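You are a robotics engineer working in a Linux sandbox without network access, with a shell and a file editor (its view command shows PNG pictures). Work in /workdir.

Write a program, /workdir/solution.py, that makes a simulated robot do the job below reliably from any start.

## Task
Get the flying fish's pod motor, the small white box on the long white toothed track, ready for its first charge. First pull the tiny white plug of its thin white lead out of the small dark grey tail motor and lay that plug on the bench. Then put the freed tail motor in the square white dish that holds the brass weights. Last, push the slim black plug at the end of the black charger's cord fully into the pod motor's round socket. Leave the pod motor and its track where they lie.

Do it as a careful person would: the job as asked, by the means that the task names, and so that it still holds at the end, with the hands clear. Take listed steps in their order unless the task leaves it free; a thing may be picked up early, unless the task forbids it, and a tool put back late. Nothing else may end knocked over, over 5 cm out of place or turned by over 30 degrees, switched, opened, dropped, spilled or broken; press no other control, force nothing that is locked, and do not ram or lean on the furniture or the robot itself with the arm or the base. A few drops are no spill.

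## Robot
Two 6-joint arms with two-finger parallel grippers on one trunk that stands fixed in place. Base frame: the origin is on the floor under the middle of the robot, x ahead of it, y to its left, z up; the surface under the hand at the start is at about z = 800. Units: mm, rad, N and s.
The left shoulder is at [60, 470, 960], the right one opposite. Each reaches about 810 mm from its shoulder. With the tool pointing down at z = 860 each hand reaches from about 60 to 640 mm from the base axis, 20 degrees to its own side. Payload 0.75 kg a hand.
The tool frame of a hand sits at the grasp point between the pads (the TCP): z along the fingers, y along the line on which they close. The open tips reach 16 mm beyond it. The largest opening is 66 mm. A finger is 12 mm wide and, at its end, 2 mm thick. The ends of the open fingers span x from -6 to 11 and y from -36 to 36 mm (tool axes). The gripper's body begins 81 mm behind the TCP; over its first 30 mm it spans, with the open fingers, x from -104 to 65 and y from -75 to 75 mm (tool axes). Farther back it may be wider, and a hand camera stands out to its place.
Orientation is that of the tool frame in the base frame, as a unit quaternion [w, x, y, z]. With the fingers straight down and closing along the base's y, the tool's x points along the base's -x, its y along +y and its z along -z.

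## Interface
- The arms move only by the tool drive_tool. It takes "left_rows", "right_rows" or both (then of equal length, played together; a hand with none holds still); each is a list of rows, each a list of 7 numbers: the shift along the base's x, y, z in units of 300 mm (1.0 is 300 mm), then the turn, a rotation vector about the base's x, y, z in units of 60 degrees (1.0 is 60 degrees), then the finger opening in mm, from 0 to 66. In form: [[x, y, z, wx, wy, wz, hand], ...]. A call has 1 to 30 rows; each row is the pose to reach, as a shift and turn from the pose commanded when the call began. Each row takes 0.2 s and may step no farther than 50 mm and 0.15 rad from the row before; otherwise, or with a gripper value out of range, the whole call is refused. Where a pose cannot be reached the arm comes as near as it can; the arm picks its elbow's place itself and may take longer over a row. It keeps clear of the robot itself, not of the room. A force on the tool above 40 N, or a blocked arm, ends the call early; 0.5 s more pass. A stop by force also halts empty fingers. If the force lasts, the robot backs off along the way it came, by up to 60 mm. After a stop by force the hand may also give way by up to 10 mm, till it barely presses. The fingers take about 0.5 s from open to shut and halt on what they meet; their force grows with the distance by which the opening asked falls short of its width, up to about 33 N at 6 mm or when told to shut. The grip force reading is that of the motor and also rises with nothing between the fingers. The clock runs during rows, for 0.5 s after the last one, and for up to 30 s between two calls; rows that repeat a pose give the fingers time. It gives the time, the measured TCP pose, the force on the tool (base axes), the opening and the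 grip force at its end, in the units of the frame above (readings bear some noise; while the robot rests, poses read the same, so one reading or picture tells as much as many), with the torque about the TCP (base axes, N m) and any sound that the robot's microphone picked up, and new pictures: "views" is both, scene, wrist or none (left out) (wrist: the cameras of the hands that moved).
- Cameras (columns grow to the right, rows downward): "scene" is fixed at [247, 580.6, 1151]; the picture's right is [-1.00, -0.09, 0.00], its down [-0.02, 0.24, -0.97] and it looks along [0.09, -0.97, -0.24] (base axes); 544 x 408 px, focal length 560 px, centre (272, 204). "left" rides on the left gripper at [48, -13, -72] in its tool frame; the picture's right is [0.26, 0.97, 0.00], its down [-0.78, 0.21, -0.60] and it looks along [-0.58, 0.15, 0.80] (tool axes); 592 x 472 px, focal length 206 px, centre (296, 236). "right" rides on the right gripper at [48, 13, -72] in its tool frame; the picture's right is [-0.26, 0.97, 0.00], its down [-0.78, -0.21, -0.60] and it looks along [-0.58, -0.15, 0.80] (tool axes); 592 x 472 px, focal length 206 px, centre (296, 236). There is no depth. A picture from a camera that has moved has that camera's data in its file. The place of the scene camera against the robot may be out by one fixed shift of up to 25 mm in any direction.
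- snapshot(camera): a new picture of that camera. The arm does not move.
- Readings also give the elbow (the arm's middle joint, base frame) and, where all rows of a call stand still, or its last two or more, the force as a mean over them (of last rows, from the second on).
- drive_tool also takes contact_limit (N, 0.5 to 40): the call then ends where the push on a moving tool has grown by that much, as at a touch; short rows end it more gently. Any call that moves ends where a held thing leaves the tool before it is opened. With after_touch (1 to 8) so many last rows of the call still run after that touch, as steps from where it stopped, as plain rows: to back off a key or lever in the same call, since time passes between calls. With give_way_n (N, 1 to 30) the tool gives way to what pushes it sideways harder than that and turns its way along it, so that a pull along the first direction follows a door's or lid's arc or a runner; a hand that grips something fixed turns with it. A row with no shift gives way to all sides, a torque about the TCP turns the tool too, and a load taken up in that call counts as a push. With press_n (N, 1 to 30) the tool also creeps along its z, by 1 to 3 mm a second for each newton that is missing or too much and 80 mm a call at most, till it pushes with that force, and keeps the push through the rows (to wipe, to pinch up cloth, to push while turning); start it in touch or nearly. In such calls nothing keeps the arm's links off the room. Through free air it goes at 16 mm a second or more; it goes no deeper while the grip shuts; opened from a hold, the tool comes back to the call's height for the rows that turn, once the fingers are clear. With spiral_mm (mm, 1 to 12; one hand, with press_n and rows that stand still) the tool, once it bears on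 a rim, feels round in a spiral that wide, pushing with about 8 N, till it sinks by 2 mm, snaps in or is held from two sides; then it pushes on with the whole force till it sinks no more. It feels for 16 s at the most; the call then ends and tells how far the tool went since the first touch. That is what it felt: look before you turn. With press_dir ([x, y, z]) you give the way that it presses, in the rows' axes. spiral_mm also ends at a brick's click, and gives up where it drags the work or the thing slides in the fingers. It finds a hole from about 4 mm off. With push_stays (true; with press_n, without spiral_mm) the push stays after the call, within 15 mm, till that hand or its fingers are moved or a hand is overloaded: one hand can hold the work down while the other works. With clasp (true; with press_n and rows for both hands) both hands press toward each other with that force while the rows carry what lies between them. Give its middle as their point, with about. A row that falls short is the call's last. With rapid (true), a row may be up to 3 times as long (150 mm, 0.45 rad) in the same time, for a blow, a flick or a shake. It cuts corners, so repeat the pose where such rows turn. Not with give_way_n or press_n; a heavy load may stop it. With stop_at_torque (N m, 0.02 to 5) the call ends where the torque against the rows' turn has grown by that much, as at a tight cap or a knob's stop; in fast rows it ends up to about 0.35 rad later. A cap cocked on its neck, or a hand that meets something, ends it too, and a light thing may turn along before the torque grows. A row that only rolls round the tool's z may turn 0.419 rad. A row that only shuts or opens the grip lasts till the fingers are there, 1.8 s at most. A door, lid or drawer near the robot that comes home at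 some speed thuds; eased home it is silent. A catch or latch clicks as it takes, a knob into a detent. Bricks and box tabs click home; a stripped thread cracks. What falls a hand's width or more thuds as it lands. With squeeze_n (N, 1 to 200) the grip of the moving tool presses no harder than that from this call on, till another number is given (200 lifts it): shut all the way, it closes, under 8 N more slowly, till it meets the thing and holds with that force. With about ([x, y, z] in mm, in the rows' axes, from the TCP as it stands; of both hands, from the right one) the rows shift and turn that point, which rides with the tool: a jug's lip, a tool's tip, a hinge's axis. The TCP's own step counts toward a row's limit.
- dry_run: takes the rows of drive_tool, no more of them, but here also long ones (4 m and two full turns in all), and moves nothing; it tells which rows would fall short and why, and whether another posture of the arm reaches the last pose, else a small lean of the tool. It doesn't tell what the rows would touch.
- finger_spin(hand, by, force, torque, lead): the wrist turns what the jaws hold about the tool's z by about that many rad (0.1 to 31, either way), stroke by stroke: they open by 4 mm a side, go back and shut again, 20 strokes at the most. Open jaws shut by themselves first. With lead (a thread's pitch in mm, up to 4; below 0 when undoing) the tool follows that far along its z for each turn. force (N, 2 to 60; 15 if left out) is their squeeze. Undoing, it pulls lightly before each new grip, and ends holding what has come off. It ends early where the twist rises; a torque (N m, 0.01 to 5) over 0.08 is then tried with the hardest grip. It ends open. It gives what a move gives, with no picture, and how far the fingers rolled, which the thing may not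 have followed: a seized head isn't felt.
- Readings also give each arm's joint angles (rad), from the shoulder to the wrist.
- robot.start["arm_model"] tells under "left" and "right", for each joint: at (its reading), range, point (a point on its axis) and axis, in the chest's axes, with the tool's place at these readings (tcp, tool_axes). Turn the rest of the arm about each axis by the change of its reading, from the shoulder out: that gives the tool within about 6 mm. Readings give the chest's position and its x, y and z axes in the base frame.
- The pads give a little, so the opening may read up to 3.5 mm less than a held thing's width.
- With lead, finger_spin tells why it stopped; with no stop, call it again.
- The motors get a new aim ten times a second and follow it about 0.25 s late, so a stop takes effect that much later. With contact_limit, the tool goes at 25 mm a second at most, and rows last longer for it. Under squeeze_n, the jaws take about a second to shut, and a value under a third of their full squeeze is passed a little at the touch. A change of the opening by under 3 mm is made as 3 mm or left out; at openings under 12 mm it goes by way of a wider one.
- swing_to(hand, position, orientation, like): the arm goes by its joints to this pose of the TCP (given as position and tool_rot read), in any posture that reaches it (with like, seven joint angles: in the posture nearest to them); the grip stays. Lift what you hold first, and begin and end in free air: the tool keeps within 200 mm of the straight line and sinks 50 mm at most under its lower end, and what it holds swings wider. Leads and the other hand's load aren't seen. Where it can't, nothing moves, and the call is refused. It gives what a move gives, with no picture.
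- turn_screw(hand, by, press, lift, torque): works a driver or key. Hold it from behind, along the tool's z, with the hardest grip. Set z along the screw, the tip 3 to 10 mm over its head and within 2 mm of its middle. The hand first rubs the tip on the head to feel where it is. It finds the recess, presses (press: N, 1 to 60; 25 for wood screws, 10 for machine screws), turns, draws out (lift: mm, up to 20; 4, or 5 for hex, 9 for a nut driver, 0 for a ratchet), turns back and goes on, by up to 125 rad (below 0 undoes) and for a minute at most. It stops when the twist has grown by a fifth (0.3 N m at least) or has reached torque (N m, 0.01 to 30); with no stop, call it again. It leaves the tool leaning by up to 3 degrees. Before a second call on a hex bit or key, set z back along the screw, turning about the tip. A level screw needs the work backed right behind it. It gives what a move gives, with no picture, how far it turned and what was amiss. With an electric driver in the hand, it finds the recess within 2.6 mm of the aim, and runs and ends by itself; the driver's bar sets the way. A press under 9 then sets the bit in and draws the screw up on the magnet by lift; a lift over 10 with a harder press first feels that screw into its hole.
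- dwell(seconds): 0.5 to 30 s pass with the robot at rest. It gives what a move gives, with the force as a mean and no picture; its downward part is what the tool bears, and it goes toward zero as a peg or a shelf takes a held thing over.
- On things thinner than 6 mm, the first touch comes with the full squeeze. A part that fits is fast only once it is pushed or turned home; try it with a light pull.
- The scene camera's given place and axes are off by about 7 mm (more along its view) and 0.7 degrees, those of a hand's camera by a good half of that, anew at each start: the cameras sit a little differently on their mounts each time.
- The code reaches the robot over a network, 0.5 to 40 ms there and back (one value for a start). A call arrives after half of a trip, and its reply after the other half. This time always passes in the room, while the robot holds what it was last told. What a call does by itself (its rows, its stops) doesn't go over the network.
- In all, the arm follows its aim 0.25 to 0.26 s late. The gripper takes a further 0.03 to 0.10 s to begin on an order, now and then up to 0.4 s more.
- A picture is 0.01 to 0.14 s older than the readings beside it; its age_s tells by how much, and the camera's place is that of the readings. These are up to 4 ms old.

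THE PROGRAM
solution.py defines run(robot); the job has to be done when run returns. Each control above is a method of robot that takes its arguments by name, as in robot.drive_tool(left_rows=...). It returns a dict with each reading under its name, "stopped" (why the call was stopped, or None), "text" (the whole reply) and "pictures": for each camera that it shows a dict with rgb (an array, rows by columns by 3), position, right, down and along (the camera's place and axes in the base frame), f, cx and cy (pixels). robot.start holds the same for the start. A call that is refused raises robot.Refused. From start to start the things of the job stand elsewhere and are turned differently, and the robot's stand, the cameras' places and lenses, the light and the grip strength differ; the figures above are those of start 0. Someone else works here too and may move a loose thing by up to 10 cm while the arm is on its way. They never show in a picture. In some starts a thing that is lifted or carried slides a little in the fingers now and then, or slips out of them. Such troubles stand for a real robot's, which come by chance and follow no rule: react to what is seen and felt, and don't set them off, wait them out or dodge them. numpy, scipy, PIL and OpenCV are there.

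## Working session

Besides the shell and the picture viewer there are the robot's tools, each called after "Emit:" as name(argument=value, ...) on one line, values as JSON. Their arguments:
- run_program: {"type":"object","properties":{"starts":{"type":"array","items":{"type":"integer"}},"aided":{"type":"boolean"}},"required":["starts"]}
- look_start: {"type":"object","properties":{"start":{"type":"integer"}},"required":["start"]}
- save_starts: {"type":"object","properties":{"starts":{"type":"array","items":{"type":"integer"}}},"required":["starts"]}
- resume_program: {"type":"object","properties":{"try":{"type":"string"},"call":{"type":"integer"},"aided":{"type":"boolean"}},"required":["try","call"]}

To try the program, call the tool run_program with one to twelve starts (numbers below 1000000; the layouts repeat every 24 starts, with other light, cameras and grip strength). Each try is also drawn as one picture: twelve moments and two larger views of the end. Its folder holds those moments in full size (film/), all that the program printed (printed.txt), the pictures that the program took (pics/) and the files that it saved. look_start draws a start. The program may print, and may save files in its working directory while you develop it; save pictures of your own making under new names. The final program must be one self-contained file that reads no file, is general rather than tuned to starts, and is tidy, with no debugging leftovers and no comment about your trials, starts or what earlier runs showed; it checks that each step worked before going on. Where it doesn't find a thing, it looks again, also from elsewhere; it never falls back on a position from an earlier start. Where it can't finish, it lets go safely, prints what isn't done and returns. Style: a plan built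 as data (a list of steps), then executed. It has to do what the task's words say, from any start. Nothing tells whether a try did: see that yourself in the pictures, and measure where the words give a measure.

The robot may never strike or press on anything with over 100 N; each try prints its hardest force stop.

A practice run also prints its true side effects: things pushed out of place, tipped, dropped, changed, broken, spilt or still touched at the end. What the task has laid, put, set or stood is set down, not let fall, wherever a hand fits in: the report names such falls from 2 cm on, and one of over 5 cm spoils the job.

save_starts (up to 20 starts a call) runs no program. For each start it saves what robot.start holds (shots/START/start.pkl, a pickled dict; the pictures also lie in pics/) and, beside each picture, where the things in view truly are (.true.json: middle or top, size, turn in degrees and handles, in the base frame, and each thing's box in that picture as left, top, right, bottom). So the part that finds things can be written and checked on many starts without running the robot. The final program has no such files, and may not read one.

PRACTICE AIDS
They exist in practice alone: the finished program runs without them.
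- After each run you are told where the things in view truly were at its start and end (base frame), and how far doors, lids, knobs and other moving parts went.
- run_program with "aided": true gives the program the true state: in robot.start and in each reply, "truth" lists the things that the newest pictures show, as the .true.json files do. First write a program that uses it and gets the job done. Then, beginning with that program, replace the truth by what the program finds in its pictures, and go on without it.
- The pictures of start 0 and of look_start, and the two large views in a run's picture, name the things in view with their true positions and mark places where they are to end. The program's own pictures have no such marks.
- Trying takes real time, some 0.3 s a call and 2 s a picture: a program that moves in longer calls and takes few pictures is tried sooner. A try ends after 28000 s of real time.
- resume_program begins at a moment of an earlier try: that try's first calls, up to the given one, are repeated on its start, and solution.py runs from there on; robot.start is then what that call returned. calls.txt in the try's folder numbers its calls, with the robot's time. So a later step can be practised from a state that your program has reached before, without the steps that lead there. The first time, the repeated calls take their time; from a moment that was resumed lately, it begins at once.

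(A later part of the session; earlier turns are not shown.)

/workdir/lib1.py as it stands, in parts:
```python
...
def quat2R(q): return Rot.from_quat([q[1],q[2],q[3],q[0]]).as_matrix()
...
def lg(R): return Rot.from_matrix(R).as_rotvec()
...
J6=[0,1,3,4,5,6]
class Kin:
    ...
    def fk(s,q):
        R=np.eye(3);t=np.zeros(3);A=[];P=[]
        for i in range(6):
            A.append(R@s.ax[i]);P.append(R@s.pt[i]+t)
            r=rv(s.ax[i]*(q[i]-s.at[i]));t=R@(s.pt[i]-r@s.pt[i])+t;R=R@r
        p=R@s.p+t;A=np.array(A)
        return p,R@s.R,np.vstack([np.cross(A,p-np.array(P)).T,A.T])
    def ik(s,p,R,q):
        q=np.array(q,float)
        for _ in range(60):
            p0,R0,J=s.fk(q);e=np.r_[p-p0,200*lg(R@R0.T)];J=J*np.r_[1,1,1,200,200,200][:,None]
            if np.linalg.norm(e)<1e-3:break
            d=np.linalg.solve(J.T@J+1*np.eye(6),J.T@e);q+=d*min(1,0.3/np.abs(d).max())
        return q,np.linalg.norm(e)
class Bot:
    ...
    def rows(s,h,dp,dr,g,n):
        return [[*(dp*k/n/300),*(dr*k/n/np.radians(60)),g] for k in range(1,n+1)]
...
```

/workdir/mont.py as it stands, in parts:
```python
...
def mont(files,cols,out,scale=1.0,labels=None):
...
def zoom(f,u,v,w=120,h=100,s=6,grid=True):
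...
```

```bash
cd /workdir; python3 -c "import matplotlib; print(matplotlib.__version__)"; pip list 2>/dev/null | head -30; cat > an1.py <<'E'
from lib1 import *
import sys
for run in sys.argv[1:]:
  L=pickle.load(open(f'runs/{run}/log.pkl','rb'))
  for h in ('left','right'):
    K=Kin(L[0],h);Q=[];C=[];T=[];E=[]
    for o in L:
        q=np.array(o[h+'_joint angles'])[J6];qc,_=K.ik(*o['cmd'][h],q)
        p,R,J=K.fk(q);E.append(np.r_[p-o[h+'_position'],np.degrees(lg(R@quat2R(o[h+'_tool_rot']).T))])
        Q.append(q);C.append(qc);T.append(J.T@np.r_[np.array(o[h+'_wrist_force'])/1000,o[h+'_torque']])
    Q,C,T,E=map(np.array,(Q,C,T,E))
    print(run,h,'fk err',np.abs(E).max(0))
    if run==sys.argv[1] and h=='right':
        for k in list(range(0,38))+[76,77,78,79,80]: print(k,((C[k]-C[1])*1000).round().astype(int),((C[k]-Q[k])*1000).round(1),T[k].round(2))
    d=(C-Q)[6:]
    print(' max',d.max(0)*1000,'min',d.min(0)*1000)
    for j in range(6):
        a=np.polyfit(d[:,j],T[6:,j],1);print('  j',j,a,np.std(T[6:,j]-np.polyval(a,d[:,j])).round(3),end='')
    print()
E
python3 an1.py 004_start0 004_start1
```

```text
004_start0 left fk err [0.65 0.56 0.79 0.18 0.2  0.15]
 max [ 25.54  16.51  27.39 -22.5  -23.47  42.85] min [ 12.54 -21.81   0.05 -41.29 -48.91  20.04]
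  j 0 [-29.02   0.51] 0.317  j 1 [-24.8   0.5] 1.416  j 2 [-410.8     5.61] 1.751  j 3 [-28.99  -0.97] 0.281  j 4 [148.96   5.36] 1.735  j 5 [-2.76  0.09] 0.058
004_start0 right fk err [0.94 0.67 0.94 0.12 0.18 0.18]
0 [ 211 -341 -280 -462  773 1985] [-1.3 -1.   0.8 -0.7  0.3 -0.9] [ 0.13  0.28  0.29  0.1  -0.   -0.  ]
1 [0 0 0 0 0 0] [  3.4   1.9  -9.2 -10.7 -19.    7.3] [ 1.66  0.23  3.09 -0.16  2.39 -0.07]
2 [0 0 0 0 0 0] [  5.4   1.9  -9.2 -10.7 -19.    7.3] [ 0.94  0.17  2.78 -0.33  2.13 -0.04]
3 [0 0 0 0 0 0] [  5.4   1.9  -7.2 -10.7 -19.    7.3] [ 1.12 -0.09  2.41 -0.19  1.97 -0.07]
4 [0 0 0 0 0 0] [  5.4   1.9  -7.2 -10.7 -18.    7.3] [ 1.07  0.17  2.36 -0.19  1.81 -0.02]
5 [0 0 0 0 0 0] [  5.4   1.9  -7.2 -10.7 -18.    7.3] [ 0.81 -0.03  2.18 -0.25  1.7  -0.04]
6 [ 8  8 -8  8  8  8] [ 11.4   2.9  -7.2 -11.7 -17.   13.3] [ 0.66  0.54  4.28 -0.88  2.3  -0.13]
7 [ 16  16 -16  16  16  16] [  7.4   3.9  -8.2  -3.7 -12.    5.3] [ 0.53  0.5   4.01 -0.75  2.17 -0.06]
8 [ 24  24 -24  24  24  24] [  8.4   0.9  -9.2  -6.7 -15.    6.3] [ 1.08  0.9   4.7  -0.83  2.49 -0.07]
9 [ 32  32 -32  32  32  32] [  7.4   1.9 -10.2  -6.7 -10.    7.3] [ 0.72  0.32  3.49 -0.7   2.18 -0.11]
10 [ 40  40 -40  40  40  40] [ 12.4  -2.1  -7.2  -9.7 -18.   10.3] [ 0.64  0.65  4.43 -0.9   2.38 -0.04]
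11 [ 48  48 -48  48  48  48] [ 10.4   2.9 -10.2 -10.7 -12.   10.3] [ 1.17  0.9   4.53 -0.84  2.4  -0.09]
12 [ 56  56 -56  56  56  56] [  9.4  -2.1  -7.2 -10.7 -14.   11.3] [ 1.13  0.63  3.97 -0.72  2.17 -0.06]
13 [ 64  64 -64  64  64  64] [  8.4   2.9  -8.2  -2.7 -10.    5.3] [ 0.78  0.55  4.36 -0.87  2.41 -0.07]
14 [ 56  56 -56  56  56  56] [  5.4  -5.1   0.8 -10.7 -19.    4.3] [ 1.06 -0.05  1.91  0.04  1.47  0.09]
15 [ 48  48 -48  48  48  48] [  4.4 -13.1   7.8 -10.7 -26.    4.3] [-0.71 -1.34 -2.66  0.58 -0.92  0.1 ]
16 [ 40  40 -40  40  40  40] [  5.4 -21.1   4.8 -14.7 -21.    7.3] [-0.49 -0.36 -2.17  0.47 -1.29  0.06]
17 [ 32  32 -32  32  32  32] [  6.4 -29.1   5.8 -15.7 -22.    7.3] [-1.14  0.06 -3.87  0.56 -2.37  0.05]
18 [ 24  24 -24  24  24  24] [  3.4 -34.1   6.8 -11.7 -23.    5.3] [-1.07  0.78 -3.88  0.52 -2.7  -0.  ]
19 [ 16  16 -16  16  16  16] [  0.4 -33.1   5.8 -10.7 -19.   -1.7] [-1.17  0.45 -4.39  0.62 -2.89  0.07]
20 [ 8  8 -8  8  8  8] [  1.4 -34.1   6.8 -11.7 -20.    4.3] [-1.05  0.21 -4.34  0.7  -2.73  0.08]
21 [0 0 0 0 0 0] [  2.4 -37.1   9.8 -12.7 -25.    9.3] [-1.09  0.32 -4.33  0.63 -2.77  0.09]
22 [-8 -8  8 -8 -8 -8] [  2.4 -32.1   3.8 -13.7 -20.    6.3] [-1.45  0.25 -4.34  0.44 -2.77  0.07]
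23 [-16 -16  16 -16 -16 -16] [  5.4 -32.1   6.8 -16.7 -23.   12.3] [-0.85  0.1  -4.37  0.75 -2.66  0.11]
24 [-24 -24  24 -24 -24 -24] [  4.4 -31.1   7.8  -8.7 -22.    7.3] [-1.2   0.12 -4.56  0.53 -2.84  0.05]
25 [-32 -32  32 -32 -32 -32] [  6.4 -35.1  13.8 -11.7 -30.   10.3] [-1.14  0.73 -3.81  0.42 -2.77  0.08]
26 [-40 -40  40 -40 -40 -40] [  5.4 -33.1   7.8 -16.7 -24.    7.3] [-1.06  0.68 -3.85  0.46 -2.59  0.1 ]
27 [-48 -48  48 -48 -48 -48] [  3.4 -32.1  10.8 -10.7 -27.    3.3] [-0.97  0.43 -4.34  0.56 -2.77  0.08]
28 [-56 -56  56 -56 -56 -56] [  7.4 -33.1  11.8 -16.7 -28.   14.3] [-0.92  0.2  -4.3   0.55 -2.67  0.05]
29 [-64 -64  64 -64 -64 -64] [  4.4 -31.1   9.8 -10.7 -26.    4.3] [-0.42  0.16 -4.6   0.75 -2.78  0.06]
30 [-56 -56  56 -56 -56 -56] [ 10.4 -23.1   1.8  -5.7 -18.   14.3] [-0.76  1.25  0.06 -0.58 -0.85 -0.15]
31 [-48 -48  48 -48 -48 -48] [ 13.4 -15.1  -6.2 -13.7 -15.   16.3] [-0.38  1.17  1.12 -0.52  0.1  -0.09]
32 [-40 -40  40 -40 -40 -40] [ 12.4  -7.1  -2.2  -9.7 -19.   11.3] [ 0.4   0.71  3.72 -0.73  1.81 -0.09]
33 [-32 -32  32 -32 -32 -32] [  8.4  -1.1  -7.2  -8.7 -13.    6.3] [ 0.57  1.4   4.87 -0.78  2.31 -0.03]
34 [-24 -24  24 -24 -24 -24] [  9.4  -1.1  -6.2  -8.7 -10.    9.3] [ 0.76  0.67  4.13 -0.65  2.19 -0.06]
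35 [-16 -16  16 -16 -16 -16] [ 12.4  -2.1  -2.2  -9.7 -18.    8.3] [ 0.7   0.94  4.49 -0.79  2.26 -0.11]
36 [-8 -8  8 -8 -8 -8] [  9.4   0.9  -6.2 -12.7 -15.    9.3] [ 0.75  0.96  4.3  -0.65  2.16 -0.05]
37 [0 0 0 0 0 0] [ 5.4  3.9 -9.2 -4.7 -9.   3.3] [ 0.91  0.97  4.54 -0.7   2.31 -0.07]
76 [-24  11  23   9 -25 -31] [  4.3 -27.2   9.9  -6.1 -24.7   2.7] [-0.67 -0.   -3.89  0.39 -2.3  -0.03]
77 [-69  44  51 -16 -33 -36] [  2.2  -3.4   9.2 -14.9 -23.    8.7] [ 0.33 -2.33 -1.88  0.75 -0.04  0.1 ]
78 [-69  44  51 -16 -33 -36] [  2.2  -3.4   7.2 -14.9 -23.    8.7] [ 0.4  -2.06 -1.32  0.65  0.21  0.11]
79 [-69  44  51 -16 -33 -36] [  4.2  -3.4   7.2 -14.9 -21.    8.7] [ 0.38 -1.36 -0.59  0.46  0.27  0.08]
80 [-69  44  51 -16 -33 -36] [  6.2  -5.4   4.2 -13.9 -21.    8.7] [ 0.3  -0.74  0.3   0.17  0.54  0.07]
 max [15.32  8.77 13.76 -2.66 -9.03 17.68] min [ -0.34 -37.1  -16.88 -20.44 -30.03  -1.78]
  j 0 [-0.65 -0.1 ] 0.886  j 1 [-27.29  -0.1 ] 1.169  j 2 [-418.97    0.03] 1.864  j 3 [-70.22  -0.81] 0.493  j 4 [191.8    3.52] 1.817  j 5 [-5.44  0.05] 0.07
004_start1 left fk err [0.51 0.59 0.78 0.18 0.14 0.14]
 max [ 20.62  17.3   23.85 -19.56 -16.02  39.99] min [  8.74 -24.7   -2.35 -37.56 -40.02  12.85]
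  j 0 [-54.65   0.8 ] 0.333  j 1 [-29.74   0.37] 1.227  j 2 [-361.17    3.87] 2.332  j 3 [-48.03  -1.43] 0.256  j 4 [87.92  2.37] 1.824  j 5 [-6.07  0.16] 0.075
004_start1 right fk err [0.75 0.65 0.82 0.17 0.18 0.18]
 max [ 15.02   6.31  17.42  -2.58 -17.86  21.35] min [  2.06 -34.66  -8.59 -20.73 -37.27  -3.37]
  j 0 [105.4   -0.93] 0.941  j 1 [-22.15  -0.03] 1.387  j 2 [-476.5     2.11] 1.848  j 3 [-77.01  -0.84] 0.555  j 4 [195.42   5.26] 2.132  j 5 [-5.63  0.04] 0.078Traceback (most recent call last):
  File "<string>", line 1, in <module>
    import matplotlib; print(matplotlib.__version__)
    ^^^^^^^^^^^^^^^^^
ModuleNotFoundError: No module named 'matplotlib'
```

```bash
cd /workdir
cat > geo.py <<'E'
import numpy as np, cv2
from scipy.spatial import ConvexHull
from scipy.spatial.transform import Rotation as Rot
from scipy.ndimage import map_coordinates
def rv(v): return Rot.from_rotvec(v).as_matrix()
def lg(R): return Rot.from_matrix(R).as_rotvec()
def T_(R=np.eye(3),p=(0,0,0)):
    T=np.eye(4);T[:3,:3]=R;T[:3,3]=p;return T
def ap(T,P): return np.asarray(P)@T[:3,:3].T+T[:3,3]
inv=np.linalg.inv
def flat(x,y,yaw=0,z=800): return T_(rv([0,0,np.radians(yaw)]),(x,y,z))
def box(x0,x1,y0,y1,z0,z1,r=0):
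    if not r: return np.array([(x,y,z) for x in(x0,x1) for y in(y0,y1) for z in(z0,z1)],float)
    c=box(x0+r,x1-r,y0+r,y1-r,z0+r,z1-r);s=box(-1,1,-1,1,-1,1)
    d=np.array([(1,0,0),(0,1,0),(0,0,1),(1,1,0),(1,0,1),(0,1,1),(1,1,1)],float);d/=np.linalg.norm(d,axis=1)[:,None]
    return (c[:,None]+r*s[:,None]*d).reshape(-1,3)
def cyl(axis,a,b,r,lo,hi,r2=None,n=20):
    t=np.arange(n)*2*np.pi/n
    return np.vstack([np.insert(np.c_[a+q*np.cos(t),b+q*np.sin(t)],axis,h,axis=1) for q,h in((r,lo),(r2 or r,hi))])
def rsq(h,r,z,n=5):
    t=np.linspace(0,np.pi/2,n)
    return np.vstack([np.c_[sx*(h-r+r*np.cos(t)),sy*(h-r+r*np.sin(t)),np.full(n,z)] for sx in(1,-1) for sy in(1,-1)])
class Model:
    """parts: list of (points, kind); kind 's' solid, 'g' does not hide others, 'o' only hides"""
    def __init__(s,parts,step=1.5):
        s.parts=parts;s.planes=[];rows=[]
        for k,(pts,kind) in enumerate(parts):
            H=ConvexHull(pts);eq=H.equations
            if kind!='g': s.planes.append((k,np.unique(eq.round(5),axis=0)))
            if kind=='o': continue
            for f,nb in enumerate(H.neighbors):
                for j,g in enumerate(nb):
                    if g<f or eq[f,:3]@eq[g,:3]>0.9999: continue
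                    i0,i1=np.delete(H.simplices[f],j);L=np.linalg.norm(pts[i1]-pts[i0]);n=max(1,int(round(L/step)))
                    for t in (np.arange(n)+.5)/n: rows.append([*(pts[i0]+t*(pts[i1]-pts[i0])),*(pts[i1]-pts[i0])/L,*eq[f,:3],*eq[g,:3],k,L/n,i0,i1,t])
        r=np.array(rows);s.p,s.t,s.n1,s.n2=r[:,:3],r[:,3:6],r[:,6:9],r[:,9:12];s.k=r[:,12].astype(int);s.w=r[:,13];s.i0=r[:,14].astype(int);s.i1=r[:,15].astype(int);s.f=r[:,16]
        s.sharp=(s.n1*s.n2).sum(1)<0.6
    def hidden(s,eye,P,own=None,beyond=False):
        out=np.zeros(len(P),bool);D=P-eye
        for k,E in s.planes:
            a=E[:,:3]@eye+E[:,3]+0.05;b=D@E[:,:3].T
            with np.errstate(divide='ignore',invalid='ignore'): t=-a/b
            lo=np.where(b<0,t,-np.inf).max(1);hi=np.where(b>0,t,np.inf).min(1)
            out|=(lo<hi)&((lo<1)|beyond)&(hi>0)&(own!=k if own is not None else True)
        return out
    def visible(s,eye):
        d=eye-s.p;d/=np.linalg.norm(d,axis=1)[:,None];a=(d*s.n1).sum(1);b=(d*s.n2).sum(1)
        sil=a*b<0
        i=np.nonzero(sil|(s.sharp&(a>0.1)&(b>0.1)))[0]
        i=i[~s.hidden(eye,s.p[i],s.k[i])]
        return i,sil[i]
def camT(pic):
    R=Rot.from_matrix(np.array([pic['right'],pic['down'],pic['along']]).T).as_matrix();return T_(R,pic['position'])
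def proj(pic,Pc): return Pc[...,:2]/np.maximum(Pc[...,2:],1)*pic['f']+[pic['cx']-.5,pic['cy']-.5]
def draw(im,pic,M,Tco,s=1,off=(0,0),col=(0,255,0)):
    i,sil=M.visible(inv(Tco)[:3,3]);Pc=ap(Tco,M.p[i]);u=(proj(pic,Pc)-off)*s+(s-1)/2
    for p,q,z in zip(u,sil,Pc[:,2]):
        if z>5 and abs(p).max()<5000: cv2.circle(im,(int(round(p[0]*8)),int(round(p[1]*8))),4 if s>2 else 0,col if q else (0,0,255),-1,cv2.LINE_AA,3)
E
cat > models0.py <<'E'
from geo import *
P0=dict(pl_x=16,pl_y=38,pl_in=14,pl_z=1.5,fl_x=12,fl_y=15,fl_z0=3,fl_z1=5,gb_x=9.5,gb_y=13,gb_z0=5,gb_z1=26,gb_r=2.5,cy_r=5,cy_z=17,cy_y=-30,cap_r=6,cap_y=-34.5,pg_x=3,pg_z=2,pg_y=-43.5,pf_x=3.5,pf_z=2.5,
 po_x=3,po_y=6,po_z=37,ro_x=2.5,ro_y=42,ro_z0=38,ro_z1=40.5,pin_y=40,pin_r=1.3,pin_z=50,
 tr_x=11,tr_y=180,tr_z=2,st_x=9,st_y=176,st_z=9,pd_x0=-14,pd_x1=16,pd_y0=-22,pd_y1=24,pd_z0=8,pd_z1=40,pd_r=1,so_x=-5,so_z=30,so_r=4,sw_x=-3,sw_y=9,sw_hx=2.5,sw_hy=2.5,sw_z=44,
 di_h=50,di_r=12,di_b=46,di_br=10,di_w=3,cp_r=4.5,cp_y0=-8,cp_y1=12,cp_y2=21,cp_b=1.75,cp_t=-20,cp_tr=2.2,cp_tr1=3.5)
def motor(p):
    g=lambda *k:[p[x] for x in k];globals().update(p)
    return [(box(-pl_x,pl_x,-pl_y,-pl_in,0,pl_z),'s'),(box(-pl_x,pl_x,pl_in,pl_y,0,pl_z),'s'),(box(-fl_x,fl_x,-fl_y,fl_y,fl_z0,fl_z1),'s'),
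     (box(-gb_x,gb_x,-gb_y,gb_y,gb_z0,gb_z1,gb_r),'s'),(cyl(1,0,cy_z,cy_r,cy_y,-gb_y),'s'),(cyl(1,0,cy_z,cap_r,cap_y,cy_y),'s'),
     (box(-pg_x,pg_x,pg_y+1,cap_y,cy_z-pg_z,cy_z+pg_z),'s'),(box(-pf_x,pf_x,pg_y,pg_y+1.2,cy_z-pf_z,cy_z+pf_z),'s'),
     (box(-po_x,po_x,-po_y,po_y,gb_z1,po_z),'s'),(box(-ro_x,ro_x,-ro_y,ro_y,ro_z0,ro_z1),'s'),(cyl(2,0,pin_y,pin_r,ro_z1,pin_z,n=8),'s'),(cyl(2,0,-pin_y,pin_r,ro_z1,pin_z,n=8),'s')]
def pod(p):
    globals().update(p)
    return [(box(-tr_x,tr_x,-tr_y,tr_y,0,tr_z),'s'),(box(-st_x,st_x,st_y,tr_y,tr_z,st_z),'s'),(box(-st_x,st_x,-tr_y,-st_y,tr_z,st_z),'s'),
     (box(pd_x0,pd_x1,pd_y0,pd_y1,pd_z0,pd_z1),'s'),(cyl(1,so_x,so_z,so_r,pd_y0-.1,pd_y0),'s'),(box(sw_x-sw_hx,sw_x+sw_hx,sw_y-sw_hy,sw_y+sw_hy,pd_z1,sw_z),'s')]
def dish(p):
    globals().update(p)
    return [(np.vstack([rsq(di_h,di_r,22),rsq(di_b,di_br,0)]),'g')]+[(cyl(2,a,b,5.5,4,18),'s') for a,b in((-20,-20),(0,20),(20,0))]
def plug(p):
    globals().update(p)
    return [(cyl(1,0,4.5,cp_r,cp_y0,cp_y1),'s'),(cyl(1,0,4.5,cp_b,cp_y1,cp_y2),'s'),(cyl(1,0,4.5,cp_tr,cp_t,cp_y0,cp_tr1),'s')]
MK=dict(motor=motor,pod=pod,dish=dish,plug=plug)
E
cat > show0.py <<'E'
from models0 import *
from mont import *
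import pickle
L=pickle.load(open('runs/003_start0/log.pkl','rb'))
poses=dict(motor=flat(490,-130),pod=flat(350,-25),dish=flat(459,-18,95),plug=flat(370,-261))
M={k:Model(f(P0)) for k,f in MK.items()}
out=[]
for k,h in [(2,'right'),(5,'right'),(11,'right'),(10,'right'),(15,'left'),(16,'left')]:
    pic=L[k]['pictures'][h];im=pic['rgb'][...,::-1].copy()
    for n in M: draw(im,pic,M[n],inv(camT(pic))@poses[n])
    out.append(im)
mont(out,3,'v/a.png')
E
python3 show0.py
```

```text
(no output)
```

View /workdir/v/a.png

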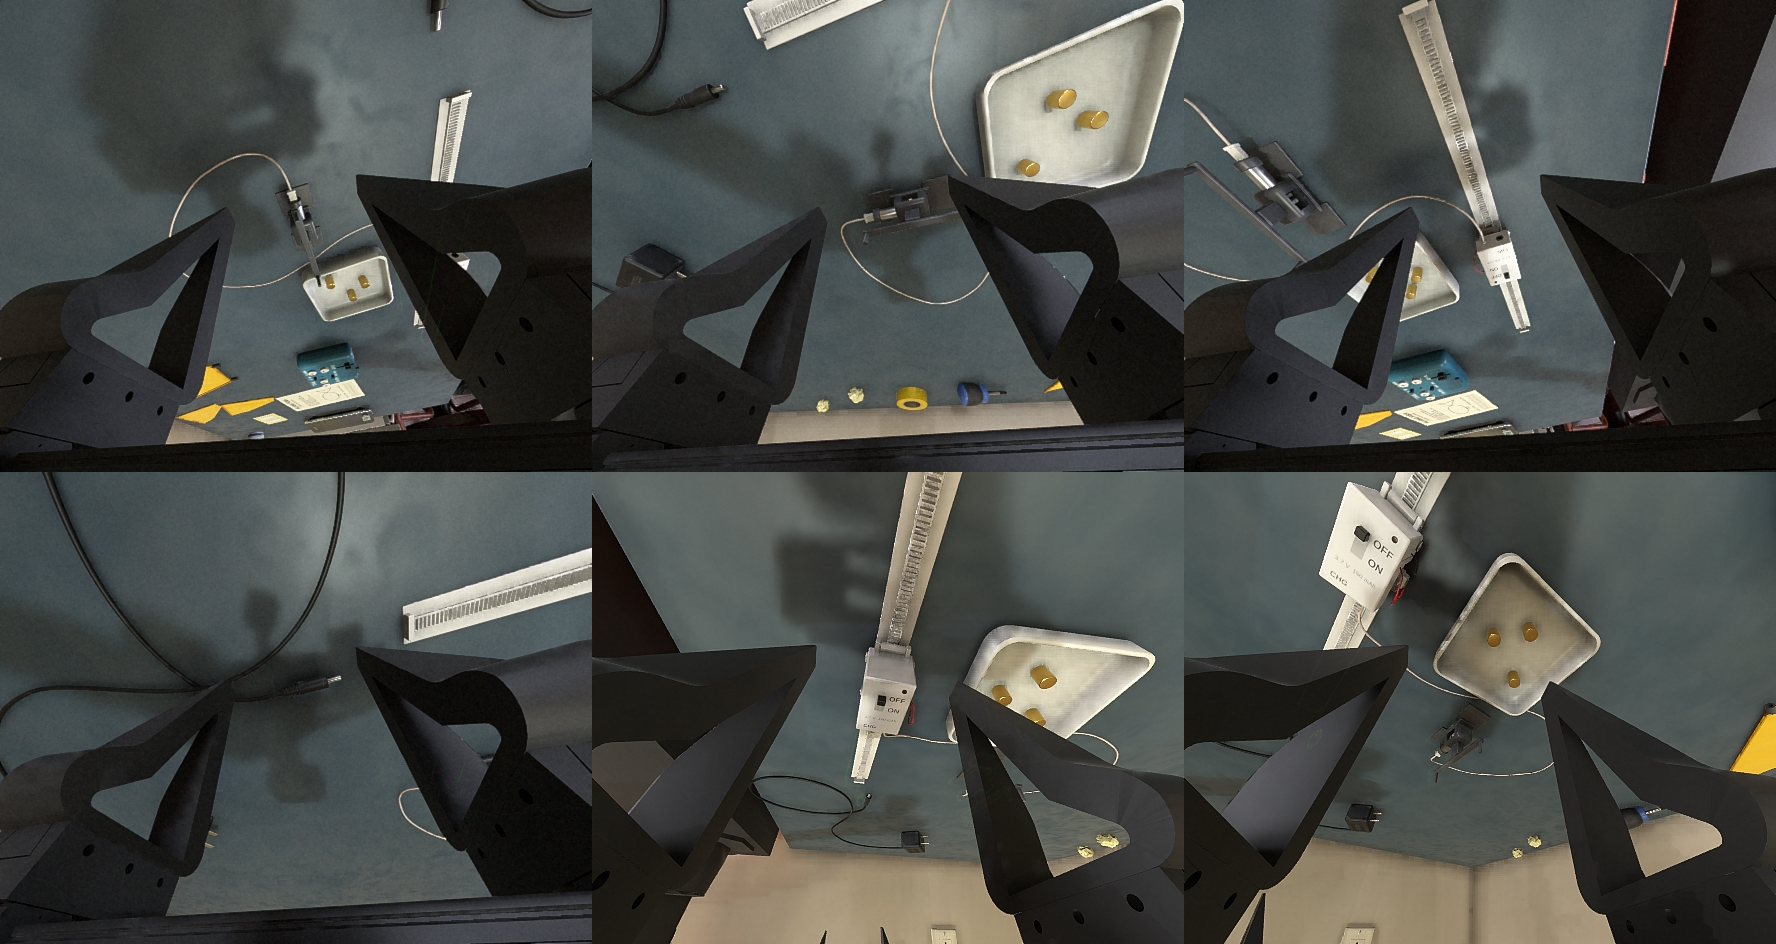

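```bash
cd /workdir; sed -i 's/4 if s>2 else 0/5 if s>2 else 3/' geo.py; cat > calib.py <<'E'
from models0 import *
from mont import *
import pickle,sys
from scipy.optimize import least_squares
def feat(pic,sig):
    f=np.log(pic['rgb'].astype('f4')+12)
    l=f.mean(2);c=(f[...,0]-f[...,2])*2.0
    out=[]
    for a,s in((l,sig),(c,max(sig,1.2))):
        a=cv2.GaussianBlur(a,(0,0),s);out.append((cv2.Sobel(a,-1,1,0,ksize=1)/2,cv2.Sobel(a,-1,0,1,ksize=1)/2))
    return out
def samp(a,u): 
    sh=u.shape[:-1];u=u.reshape(-1,2)
    return map_coordinates(a,[u[:,1],u[:,0]],order=1,mode='constant').reshape(sh)
def resp(F,u,n):
    r=0
    for gx,gy in F:
        a,b=samp(gx,u),samp(gy,u);gn=a*n[...,0]+b*n[...,1];r=r+gn**4/(a*a+b*b+1e-9)
    return np.sqrt(r)
def samples(pic,M,Tco,mask):
    i,sil=M.visible(inv(Tco)[:3,3]);Pc=ap(Tco,M.p[i]);u=proj(pic,Pc);t=proj(pic,ap(Tco,M.p[i]+.1*M.t[i]))-u
    L=np.linalg.norm(t,axis=1)+1e-9;n=np.c_[-t[:,1],t[:,0]]/L[:,None];w=np.minimum(L*10*M.w[i],3)
    ok=(Pc[:,2]>20)&(samp(mask,u)>0.99)
    return i[ok],u[ok],n[ok],w[ok]
def assoc(F,u,n,rad):
    s=np.arange(-rad,rad+.01,.25 if rad<5 else .5);r=resp(F,u[:,None]+s[:,None]*n[:,None],n[:,None])
    pk=np.zeros_like(r,bool);pk[:,1:-1]=(r[:,1:-1]>=r[:,:-2])&(r[:,1:-1]>r[:,2:])
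    sc=np.where(pk,np.minimum(r,0.08+.2*r)*np.exp(-(s/rad)**2),0);j=sc.argmax(1);k=np.arange(len(j));j=np.clip(j,1,len(s)-2)
    a,b,c=r[k,j-1],r[k,j],r[k,j+1];d=s[j]+np.clip(.5*(a-c)/(a-2*b+c-1e-9),-1,1)*(s[1]-s[0])
    return d,np.clip(sc[k,j]/0.04,0,1)
def fmask(pics):
    m=np.max([cv2.blur(p['rgb'],(5,5)).astype('f4')@[-.3,.8,.5]/np.median(p['rgb'][:150,:,1]) for p in pics],0)
    m=(m>0.85).astype('u1');m[:3]=0;m[-3:]=0;m[:,:3]=0;m[:,-3:]=0
    return cv2.erode(m,np.ones((5,5),'u1')).astype('f4')
def upd(T,x): return T@T_(rv(x[:3]),x[3:])
def fitcam(pic,Ms,poses,mask,T,coarse=True,prior=(0.1,20)):
    T0=T.copy()
    if coarse:
        F=feat(pic,2.0);S=[(n,*samples(pic,Ms[n],inv(T)@poses[n],mask)) for n in poses]
        P=np.vstack([ap(inv(T)@poses[n],Ms[n].p[i]) for n,i,u,nn,w in S]);N=np.vstack([s[3] for s in S]);W=np.concatenate([s[4] for s in S])
        if len(P)<20: return T,0,9
        k=np.random.default_rng(0).choice(len(P),400,p=W/W.sum());P,N=P[k],N[k]
        rng=np.random.default_rng(1);mu=np.zeros(6);sd=np.r_[.035,.035,.035,5,5,5];C=np.diag(sd**2)
        for it in range(14):
            X=rng.multivariate_normal(mu,C,3000 if it<2 else 600);R=Rot.from_rotvec(X[:,:3]).as_matrix()
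            u=proj(pic,np.einsum('kpi,kij->kpj',P[None]-X[:,None,3:],R))
            sc=(np.minimum(resp(F,u,N[None]),.08)*samp(mask,u)).mean(1);e=X[np.argsort(-sc)[:30]];mu=e.mean(0);C=np.cov(e.T)*1.3
        T=upd(T,mu)
    F=feat(pic,0.8)
    for rad in (5,4,3,2,2,1.5,1.5):
        A=[]
        for n in poses:
            i,u,nn,w=samples(pic,Ms[n],inv(T)@poses[n],mask)
            if len(i): d,c=assoc(F,u,nn,rad);A.append((ap(poses[n],Ms[n].p[i]),u+d[:,None]*nn,nn,np.sqrt(w*c)))
        if not A: return T,0,9
        P,U,N,W=[np.concatenate(a) for a in zip(*A)]
        def res(x):
            Tn=upd(T,x);D=inv(T0)@Tn
            return np.r_[((proj(pic,ap(inv(Tn),P))-U)*N).sum(1)*W,lg(D[:3,:3])/prior[0],D[:3,3]/prior[1]]
        r=least_squares(res,np.zeros(6),loss='cauchy',f_scale=rad/3,x_scale=[.01]*3+[1]*3,max_nfev=8);T=upd(T,r.x)
    return T,(W**2).sum(),np.median(np.abs(r.fun[:-6][W>.5])) if (W>.5).any() else 9
def joint(views,P,names,iters=(3,2.5,2,2,1.5,1.5),sig=1.5):
    from scipy.sparse import lil_matrix
    P00=dict(P)
    for rad in iters:
        Ms={k:Model(f(P)) for k,f in MK.items()}
        dP={}
        for k,f in MK.items():
            M=Ms[k];base=M.parts;D=np.zeros((len(M.p),3,len(names)))
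            for j,nm in enumerate(names):
                q=dict(P);q[nm]+=0.1;new=f(q)
                for pi in range(len(base)):
                    d=(new[pi][0]-base[pi][0])/0.1;m=M.k==pi
                    D[m,:,j]=d[M.i0[m]]*(1-M.f[m,None])+d[M.i1[m]]*M.f[m,None]
            dP[k]=D
        n=len(names);H=np.eye(n)/sig**2*30;g=-np.array([P[a]-P00[a] for a in names])/sig**2*30*.2;back=[];tot=[]
        for v in views:
            pic,T=v['pic'],v['T'];F=v.setdefault('F',feat(pic,.8));JA=[];JB=[];R=[]
            for k,pose in v['poses'].items():
                Tco=inv(T)@pose;i,u,nn,w=samples(pic,Ms[k],Tco,v['mask'])
                if not len(i): continue
                d,c=assoc(F,u,nn,rad);W=np.sqrt(w*c/(1+(d/(rad/3))**2));Pc=ap(Tco,Ms[k].p[i])
                G=np.c_[nn,-(nn*Pc[:,:2]).sum(1)/Pc[:,2]]*pic['f']/Pc[:,2:]
                JA.append(np.c_[np.cross(G,Pc),-G]*W[:,None]);JB.append(np.einsum('pi,pij->pj',G@Tco[:3,:3],dP[k][i])*W[:,None]);R.append(d*W);tot.append(np.abs(d[c>.5]))
            A,B,r=np.vstack(JA),np.vstack(JB),np.concatenate(R);Hi=inv(A.T@A+np.diag([1e3]*3+[.05]*3))
            H+=B.T@B-B.T@A@Hi@A.T@B;g+=B.T@r-B.T@A@Hi@A.T@r;back.append((Hi@A.T@r,Hi@A.T@B))
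        x=np.linalg.solve(H,g)*1.3
        for v,(a,b) in zip(views,back): v['T']=upd(v['T'],a-b@x)
        for j,a in enumerate(names): P[a]+=x[j]
        print('rad',rad,'med',np.median(np.concatenate(tot)).round(3),'step',np.abs(x).max().round(2))
    return P
def over(v,Ms,u=None,w=120,h=100,s=5):
    pic=v['pic'];im=pic['rgb'][...,::-1].copy()
    if u is None:
        for n in v['poses']: draw(im,pic,Ms[n],inv(v['T'])@v['poses'][n])
        return im
    if isinstance(u,str): u=proj(pic,ap(inv(v['T'])@v['poses'][u],[0,0,20]))
    o=zoom(im,u[0],u[1],w,h,s,False)
    for n in v['poses']: draw(o,pic,Ms[n],inv(v['T'])@v['poses'][n],s,(int(u[0]-w/2),int(u[1]-h/2)))
    return o
E
cat > c1.py <<'E'
from calib import *
np.set_printoptions(precision=1,suppress=True,linewidth=200)
L=pickle.load(open('runs/003_start0/log.pkl','rb'))
poses=dict(motor=flat(490,-130),pod=flat(350,-25),dish=flat(459,-18,95),plug=flat(370,-261))
Ms={k:Model(f(P0)) for k,f in MK.items()};views=[]
for h in('right','left'):
    ks=[k for k,o in enumerate(L) if h in o.get('pictures',{})];mask=fmask([L[k]['pictures'][h] for k in ks])
    for k in ks:
        pic=L[k]['pictures'][h];T0=camT(pic);T,n,m=fitcam(pic,Ms,poses,mask,T0)
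        print(h,k,int(n),round(m,2),T[:3,3]-T0[:3,3],np.degrees(lg(T[:3,:3]@T0[:3,:3].T)))
        views.append(dict(pic=pic,T=T,mask=mask,poses=poses,id=(h,k)))
pickle.dump(views,open('views0.pkl','wb'))
mont([over(v,Ms) for v in views if v['id'][1] in(2,5,11,10,15,16)],3,'v/a.png',0.9)
E
time python3 c1.py
```

```text
right 0 1109 0.26 [14.8 -1.1 19.4] [ 0.6  5.6 -0.3]
right 1 1070 0.29 [ 9.6 -9.5  8.7] [ 2.3  5.5 -1.4]
right 2 1427 0.51 [ -1.9 -11.9  13.2] [ 1.   2.3 -1.1]
right 3 1406 0.46 [  1.6 -11.5  10.1] [ 1.8  2.9 -1.1]
right 4 1439 0.45 [  0.5 -12.1   9.8] [ 2.   2.7 -1.1]
right 5 1653 0.61 [ 6.2 -6.  11.2] [ 1.3  4.2 -1.9]
right 6 1011 0.7 [ 4.3 -6.5  4.4] [ 1.1  2.5 -4.1]
right 7 891 0.65 [ 0.9 -4.7  6.3] [ 0.1  2.9 -4.8]
right 8 944 0.53 [-5.3 -5.1 -9.7] [ 2.7 -0.  -1.6]
right 9 1418 0.37 [ 1.5 -5.7  8.6] [ 0.9  4.2 -2.6]
right 10 859 0.53 [  3.7 -12.6   5.9] [ 3.4  2.5 -1.6]
right 11 1775 0.34 [ 9.4 -5.2  9.8] [ 0.3  6.  -1.9]
right 12 1080 0.33 [ 5.6 -2.5  9.5] [ 0.2  5.2 -1.8]
left 0 1267 0.25 [ 2.1 -7.   1.8] [-0.1 -0.9 -1.5]
left 1 609 0.31 [-8.   3.  -8.6] [-0.4 -3.7 -2.5]
left 14 1201 0.29 [ 3.3 -7.5  0.8] [ 0.2 -0.7 -2.1]
left 15 1216 0.33 [ 1.1 -6.4 -0.5] [ 0.1 -1.6 -2.6]
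left 16 1544 0.51 [-0.7 -4.1 -3.5] [ 0.  -2.4 -2.6]
left 17 1613 0.49 [ 4.1 -0.7 -1.6] [-0.5 -0.8 -2.2]
left 18 1791 0.54 [ 3.6 -4.9 -1.1] [ 0.  -1.  -2.3]
real	1m0.763s
user	0m52.798s
sys	0m1.747s
```

View /workdir/v/a.png

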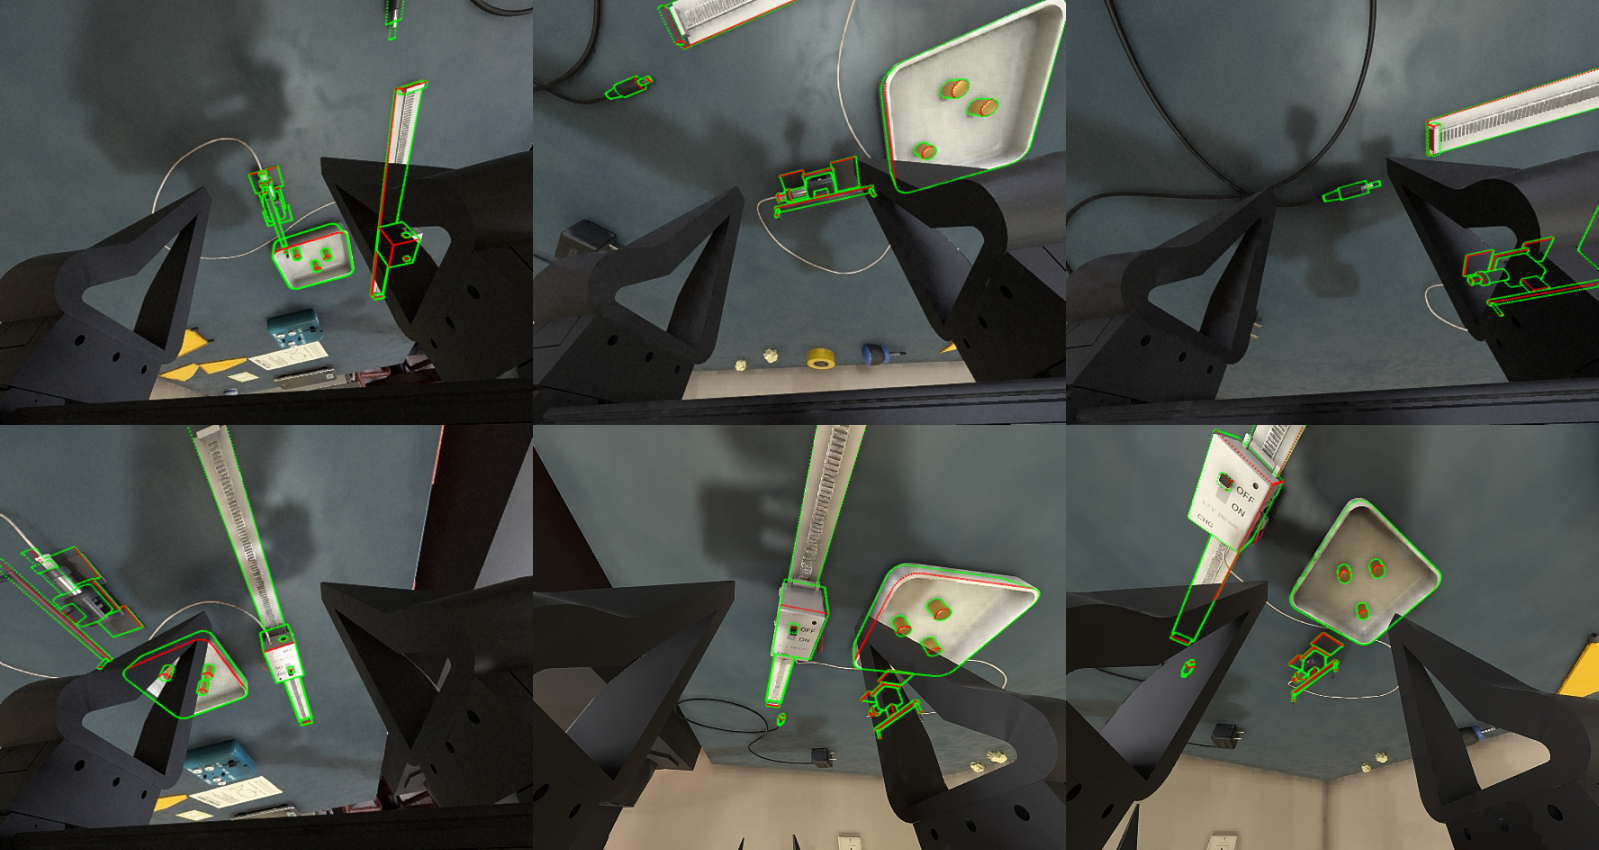

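```bash
cd /workdir; cat > c2.py <<'E'
from calib import *
np.set_printoptions(precision=1,suppress=True,linewidth=200)
views=pickle.load(open('views0.pkl','rb'));views=[v for v in views if v['id'] not in [('left',17)]]
P=dict(P0);P.update(tr_y=175,st_y=172,st_z=7,pd_x0=-13,pd_x1=15,pd_y0=-21,pd_y1=23,ro_y=40,pin_y=38,ro_z0=39,ro_z1=41.5,cp_y2=20,cp_y1=11)
fixed=['pl_x','pl_y','gb_z1','di_h','di_w','cp_r','pd_r']
names=[k for k in P if k not in fixed]
for rep in range(2):
    Ms={k:Model(f(P)) for k,f in MK.items()}
    if rep:
        for v in views:
            v['T'],n,m=fitcam(v['pic'],Ms,v['poses'],v['mask'],camT(v['pic']));T=v['T'];T0=camT(v['pic']);print(v['id'],int(n),round(m,2),T[:3,3]-T0[:3,3],np.degrees(lg(T[:3,:3]@T0[:3,:3].T)))
    P=joint(views,P,names,(5,4,4,3,3,2.5,2,2,1.5,1.5))
print({k:round(float(v),1) for k,v in P.items()})
for v in views: v.pop('F')
pickle.dump((views,P),open('views1.pkl','wb'))
Ms={k:Model(f(P)) for k,f in MK.items()};V={v['id']:v for v in views}
mont([over(V['right',6],Ms,'motor',130,100,4),over(V['right',11],Ms,'motor',130,100,4),over(V['right',3],Ms,'motor',130,100,4),over(V['right',12],Ms,'pod',130,100,4),over(V['left',16],Ms,'pod',173,133,3),over(V['right',10],Ms,'plug',130,100,4)],3,'v/a.png')
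E
time python3 c2.py
```

```text
rad 5 med 0.635 step 1.89
rad 4 med 0.504 step 1.09
rad 4 med 0.474 step 0.68
rad 3 med 0.448 step 0.46
rad 3 med 0.438 step 0.34
rad 2.5 med 0.422 step 0.28
rad 2 med 0.398 step 0.23
rad 2 med 0.385 step 0.26
rad 1.5 med 0.344 step 0.2
rad 1.5 med 0.33 step 0.11
('right', 0) 1173 0.25 [ 1.   1.2 11.5] [ 0.4  3.6 -0.3]
('right', 1) 1206 0.25 [ 3.1 -6.8  9.9] [ 1.6  4.1 -1.3]
('right', 2) 1681 0.41 [ 3.2 -8.3  5.2] [ 1.7  4.3 -1.6]
('right', 3) 1651 0.47 [ 2.4 -7.3  5.2] [ 2.4  3.8 -1.5]
('right', 4) 1616 0.42 [ 1.9 -7.7  5. ] [ 2.4  3.8 -1.5]
('right', 5) 2071 0.49 [ 4.5 -5.7 10.8] [ 1.3  3.6 -1.9]
('right', 6) 1336 0.51 [ 6.3 -7.7  9.5] [-0.   4.3 -3.2]
('right', 7) 1019 0.6 [-2.5 -0.   5.4] [-1.5  1.2 -5.9]
('right', 8) 1079 0.43 [ 3.5 -4.1  8. ] [ 1.8  4.1 -2.1]
('right', 9) 1494 0.36 [ 0.8 -5.4  8.2] [ 0.9  3.8 -2.6]
('right', 10) 783 0.35 [-2.8  4.9  6.9] [-1.1  0.1 -3.3]
('right', 11) 2285 0.42 [  4.1 -10.6   8.3] [ 0.8  4.2 -1.9]
('right', 12) 1246 0.4 [ 2.7 -5.   7.9] [ 0.3  3.7 -1.8]
('left', 0) 1331 0.24 [-7.1 -0.2 -9.3] [-1.2 -2.9 -1.8]
('left', 1) 630 0.22 [-3. -4. -2.] [ 0.7 -2.6 -2.3]
('left', 14) 1320 0.27 [-1.7 -7.9 -2.2] [ 0.4 -2.  -2.1]
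('left', 15) 1595 0.37 [-0.  -7.2 -1.6] [ 0.4 -2.  -2.5]
('left', 16) 1979 0.42 [-1.1 -6.2 -2.5] [ 0.5 -2.3 -2.1]
('left', 18) 1984 0.44 [-1.1 -6.3 -2. ] [ 0.5 -2.4 -2. ]
rad 5 med 0.395 step 0.68
rad 4 med 0.407 step 0.32
rad 4 med 0.403 step 0.21
rad 3 med 0.392 step 0.17
rad 3 med 0.385 step 0.13
rad 2.5 med 0.376 step 0.12
rad 2 med 0.354 step 0.14
rad 2 med 0.347 step 0.11
rad 1.5 med 0.309 step 0.1
rad 1.5 med 0.302 step 0.07
{'pl_x': 16.0, 'pl_y': 38.0, 'pl_in': 12.9, 'pl_z': 2.4, 'fl_x': 10.7, 'fl_y': 14.9, 'fl_z0': 4.2, 'fl_z1': 4.3, 'gb_x': 10.7, 'gb_y': 14.0, 'gb_z0': 6.0, 'gb_z1': 26.0, 'gb_r': 4.4, 'cy_r': 4.5, 'cy_z': 17.1, 'cy_y': -28.1, 'cap_r': 5.9, 'cap_y': -34.2, 'pg_x': 3.4, 'pg_z': 1.9, 'pg_y': -44.0, 'pf_x': 3.3, 'pf_z': 2.0, 'po_x': 3.9, 'po_y': 5.7, 'po_z': 42.3, 'ro_x': 3.3, 'ro_y': 40.4, 'ro_z0': 44.1, 'ro_z1': 44.1, 'pin_y': 37.2, 'pin_r': 1.5, 'pin_z': 50.2, 'tr_x': 11.1, 'tr_y': 174.0, 'tr_z': 0.2, 'st_x': 7.3, 'st_y': 173.9, 'st_z': 7.5, 'pd_x0': -15.1, 'pd_x1': 14.7, 'pd_y0': -24.9, 'pd_y1': 20.7, 'pd_z0': 5.7, 'pd_z1': 38.5, 'pd_r': 1.0, 'so_x': -6.5, 'so_z': 29.5, 'so_r': 2.6, 'sw_x': -3.2, 'sw_y': 8.1, 'sw_hx': 2.2, 'sw_hy': 1.8, 'sw_z': 44.5, 'di_h': 50.0, 'di_r': 11.2, 'di_b': 47.6, 'di_br': 11.9, 'di_w': 3.0, 'cp_r': 4.5, 'cp_y0': -8.9, 'cp_y1': 12.1, 'cp_y2': 20.7, 'cp_b': 1.3, 'cp_t': -18.7, 'cp_tr': 2.9, 'cp_tr1': 3.9}
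real	1m2.241s
user	1m10.474s
sys	0m2.036s
```

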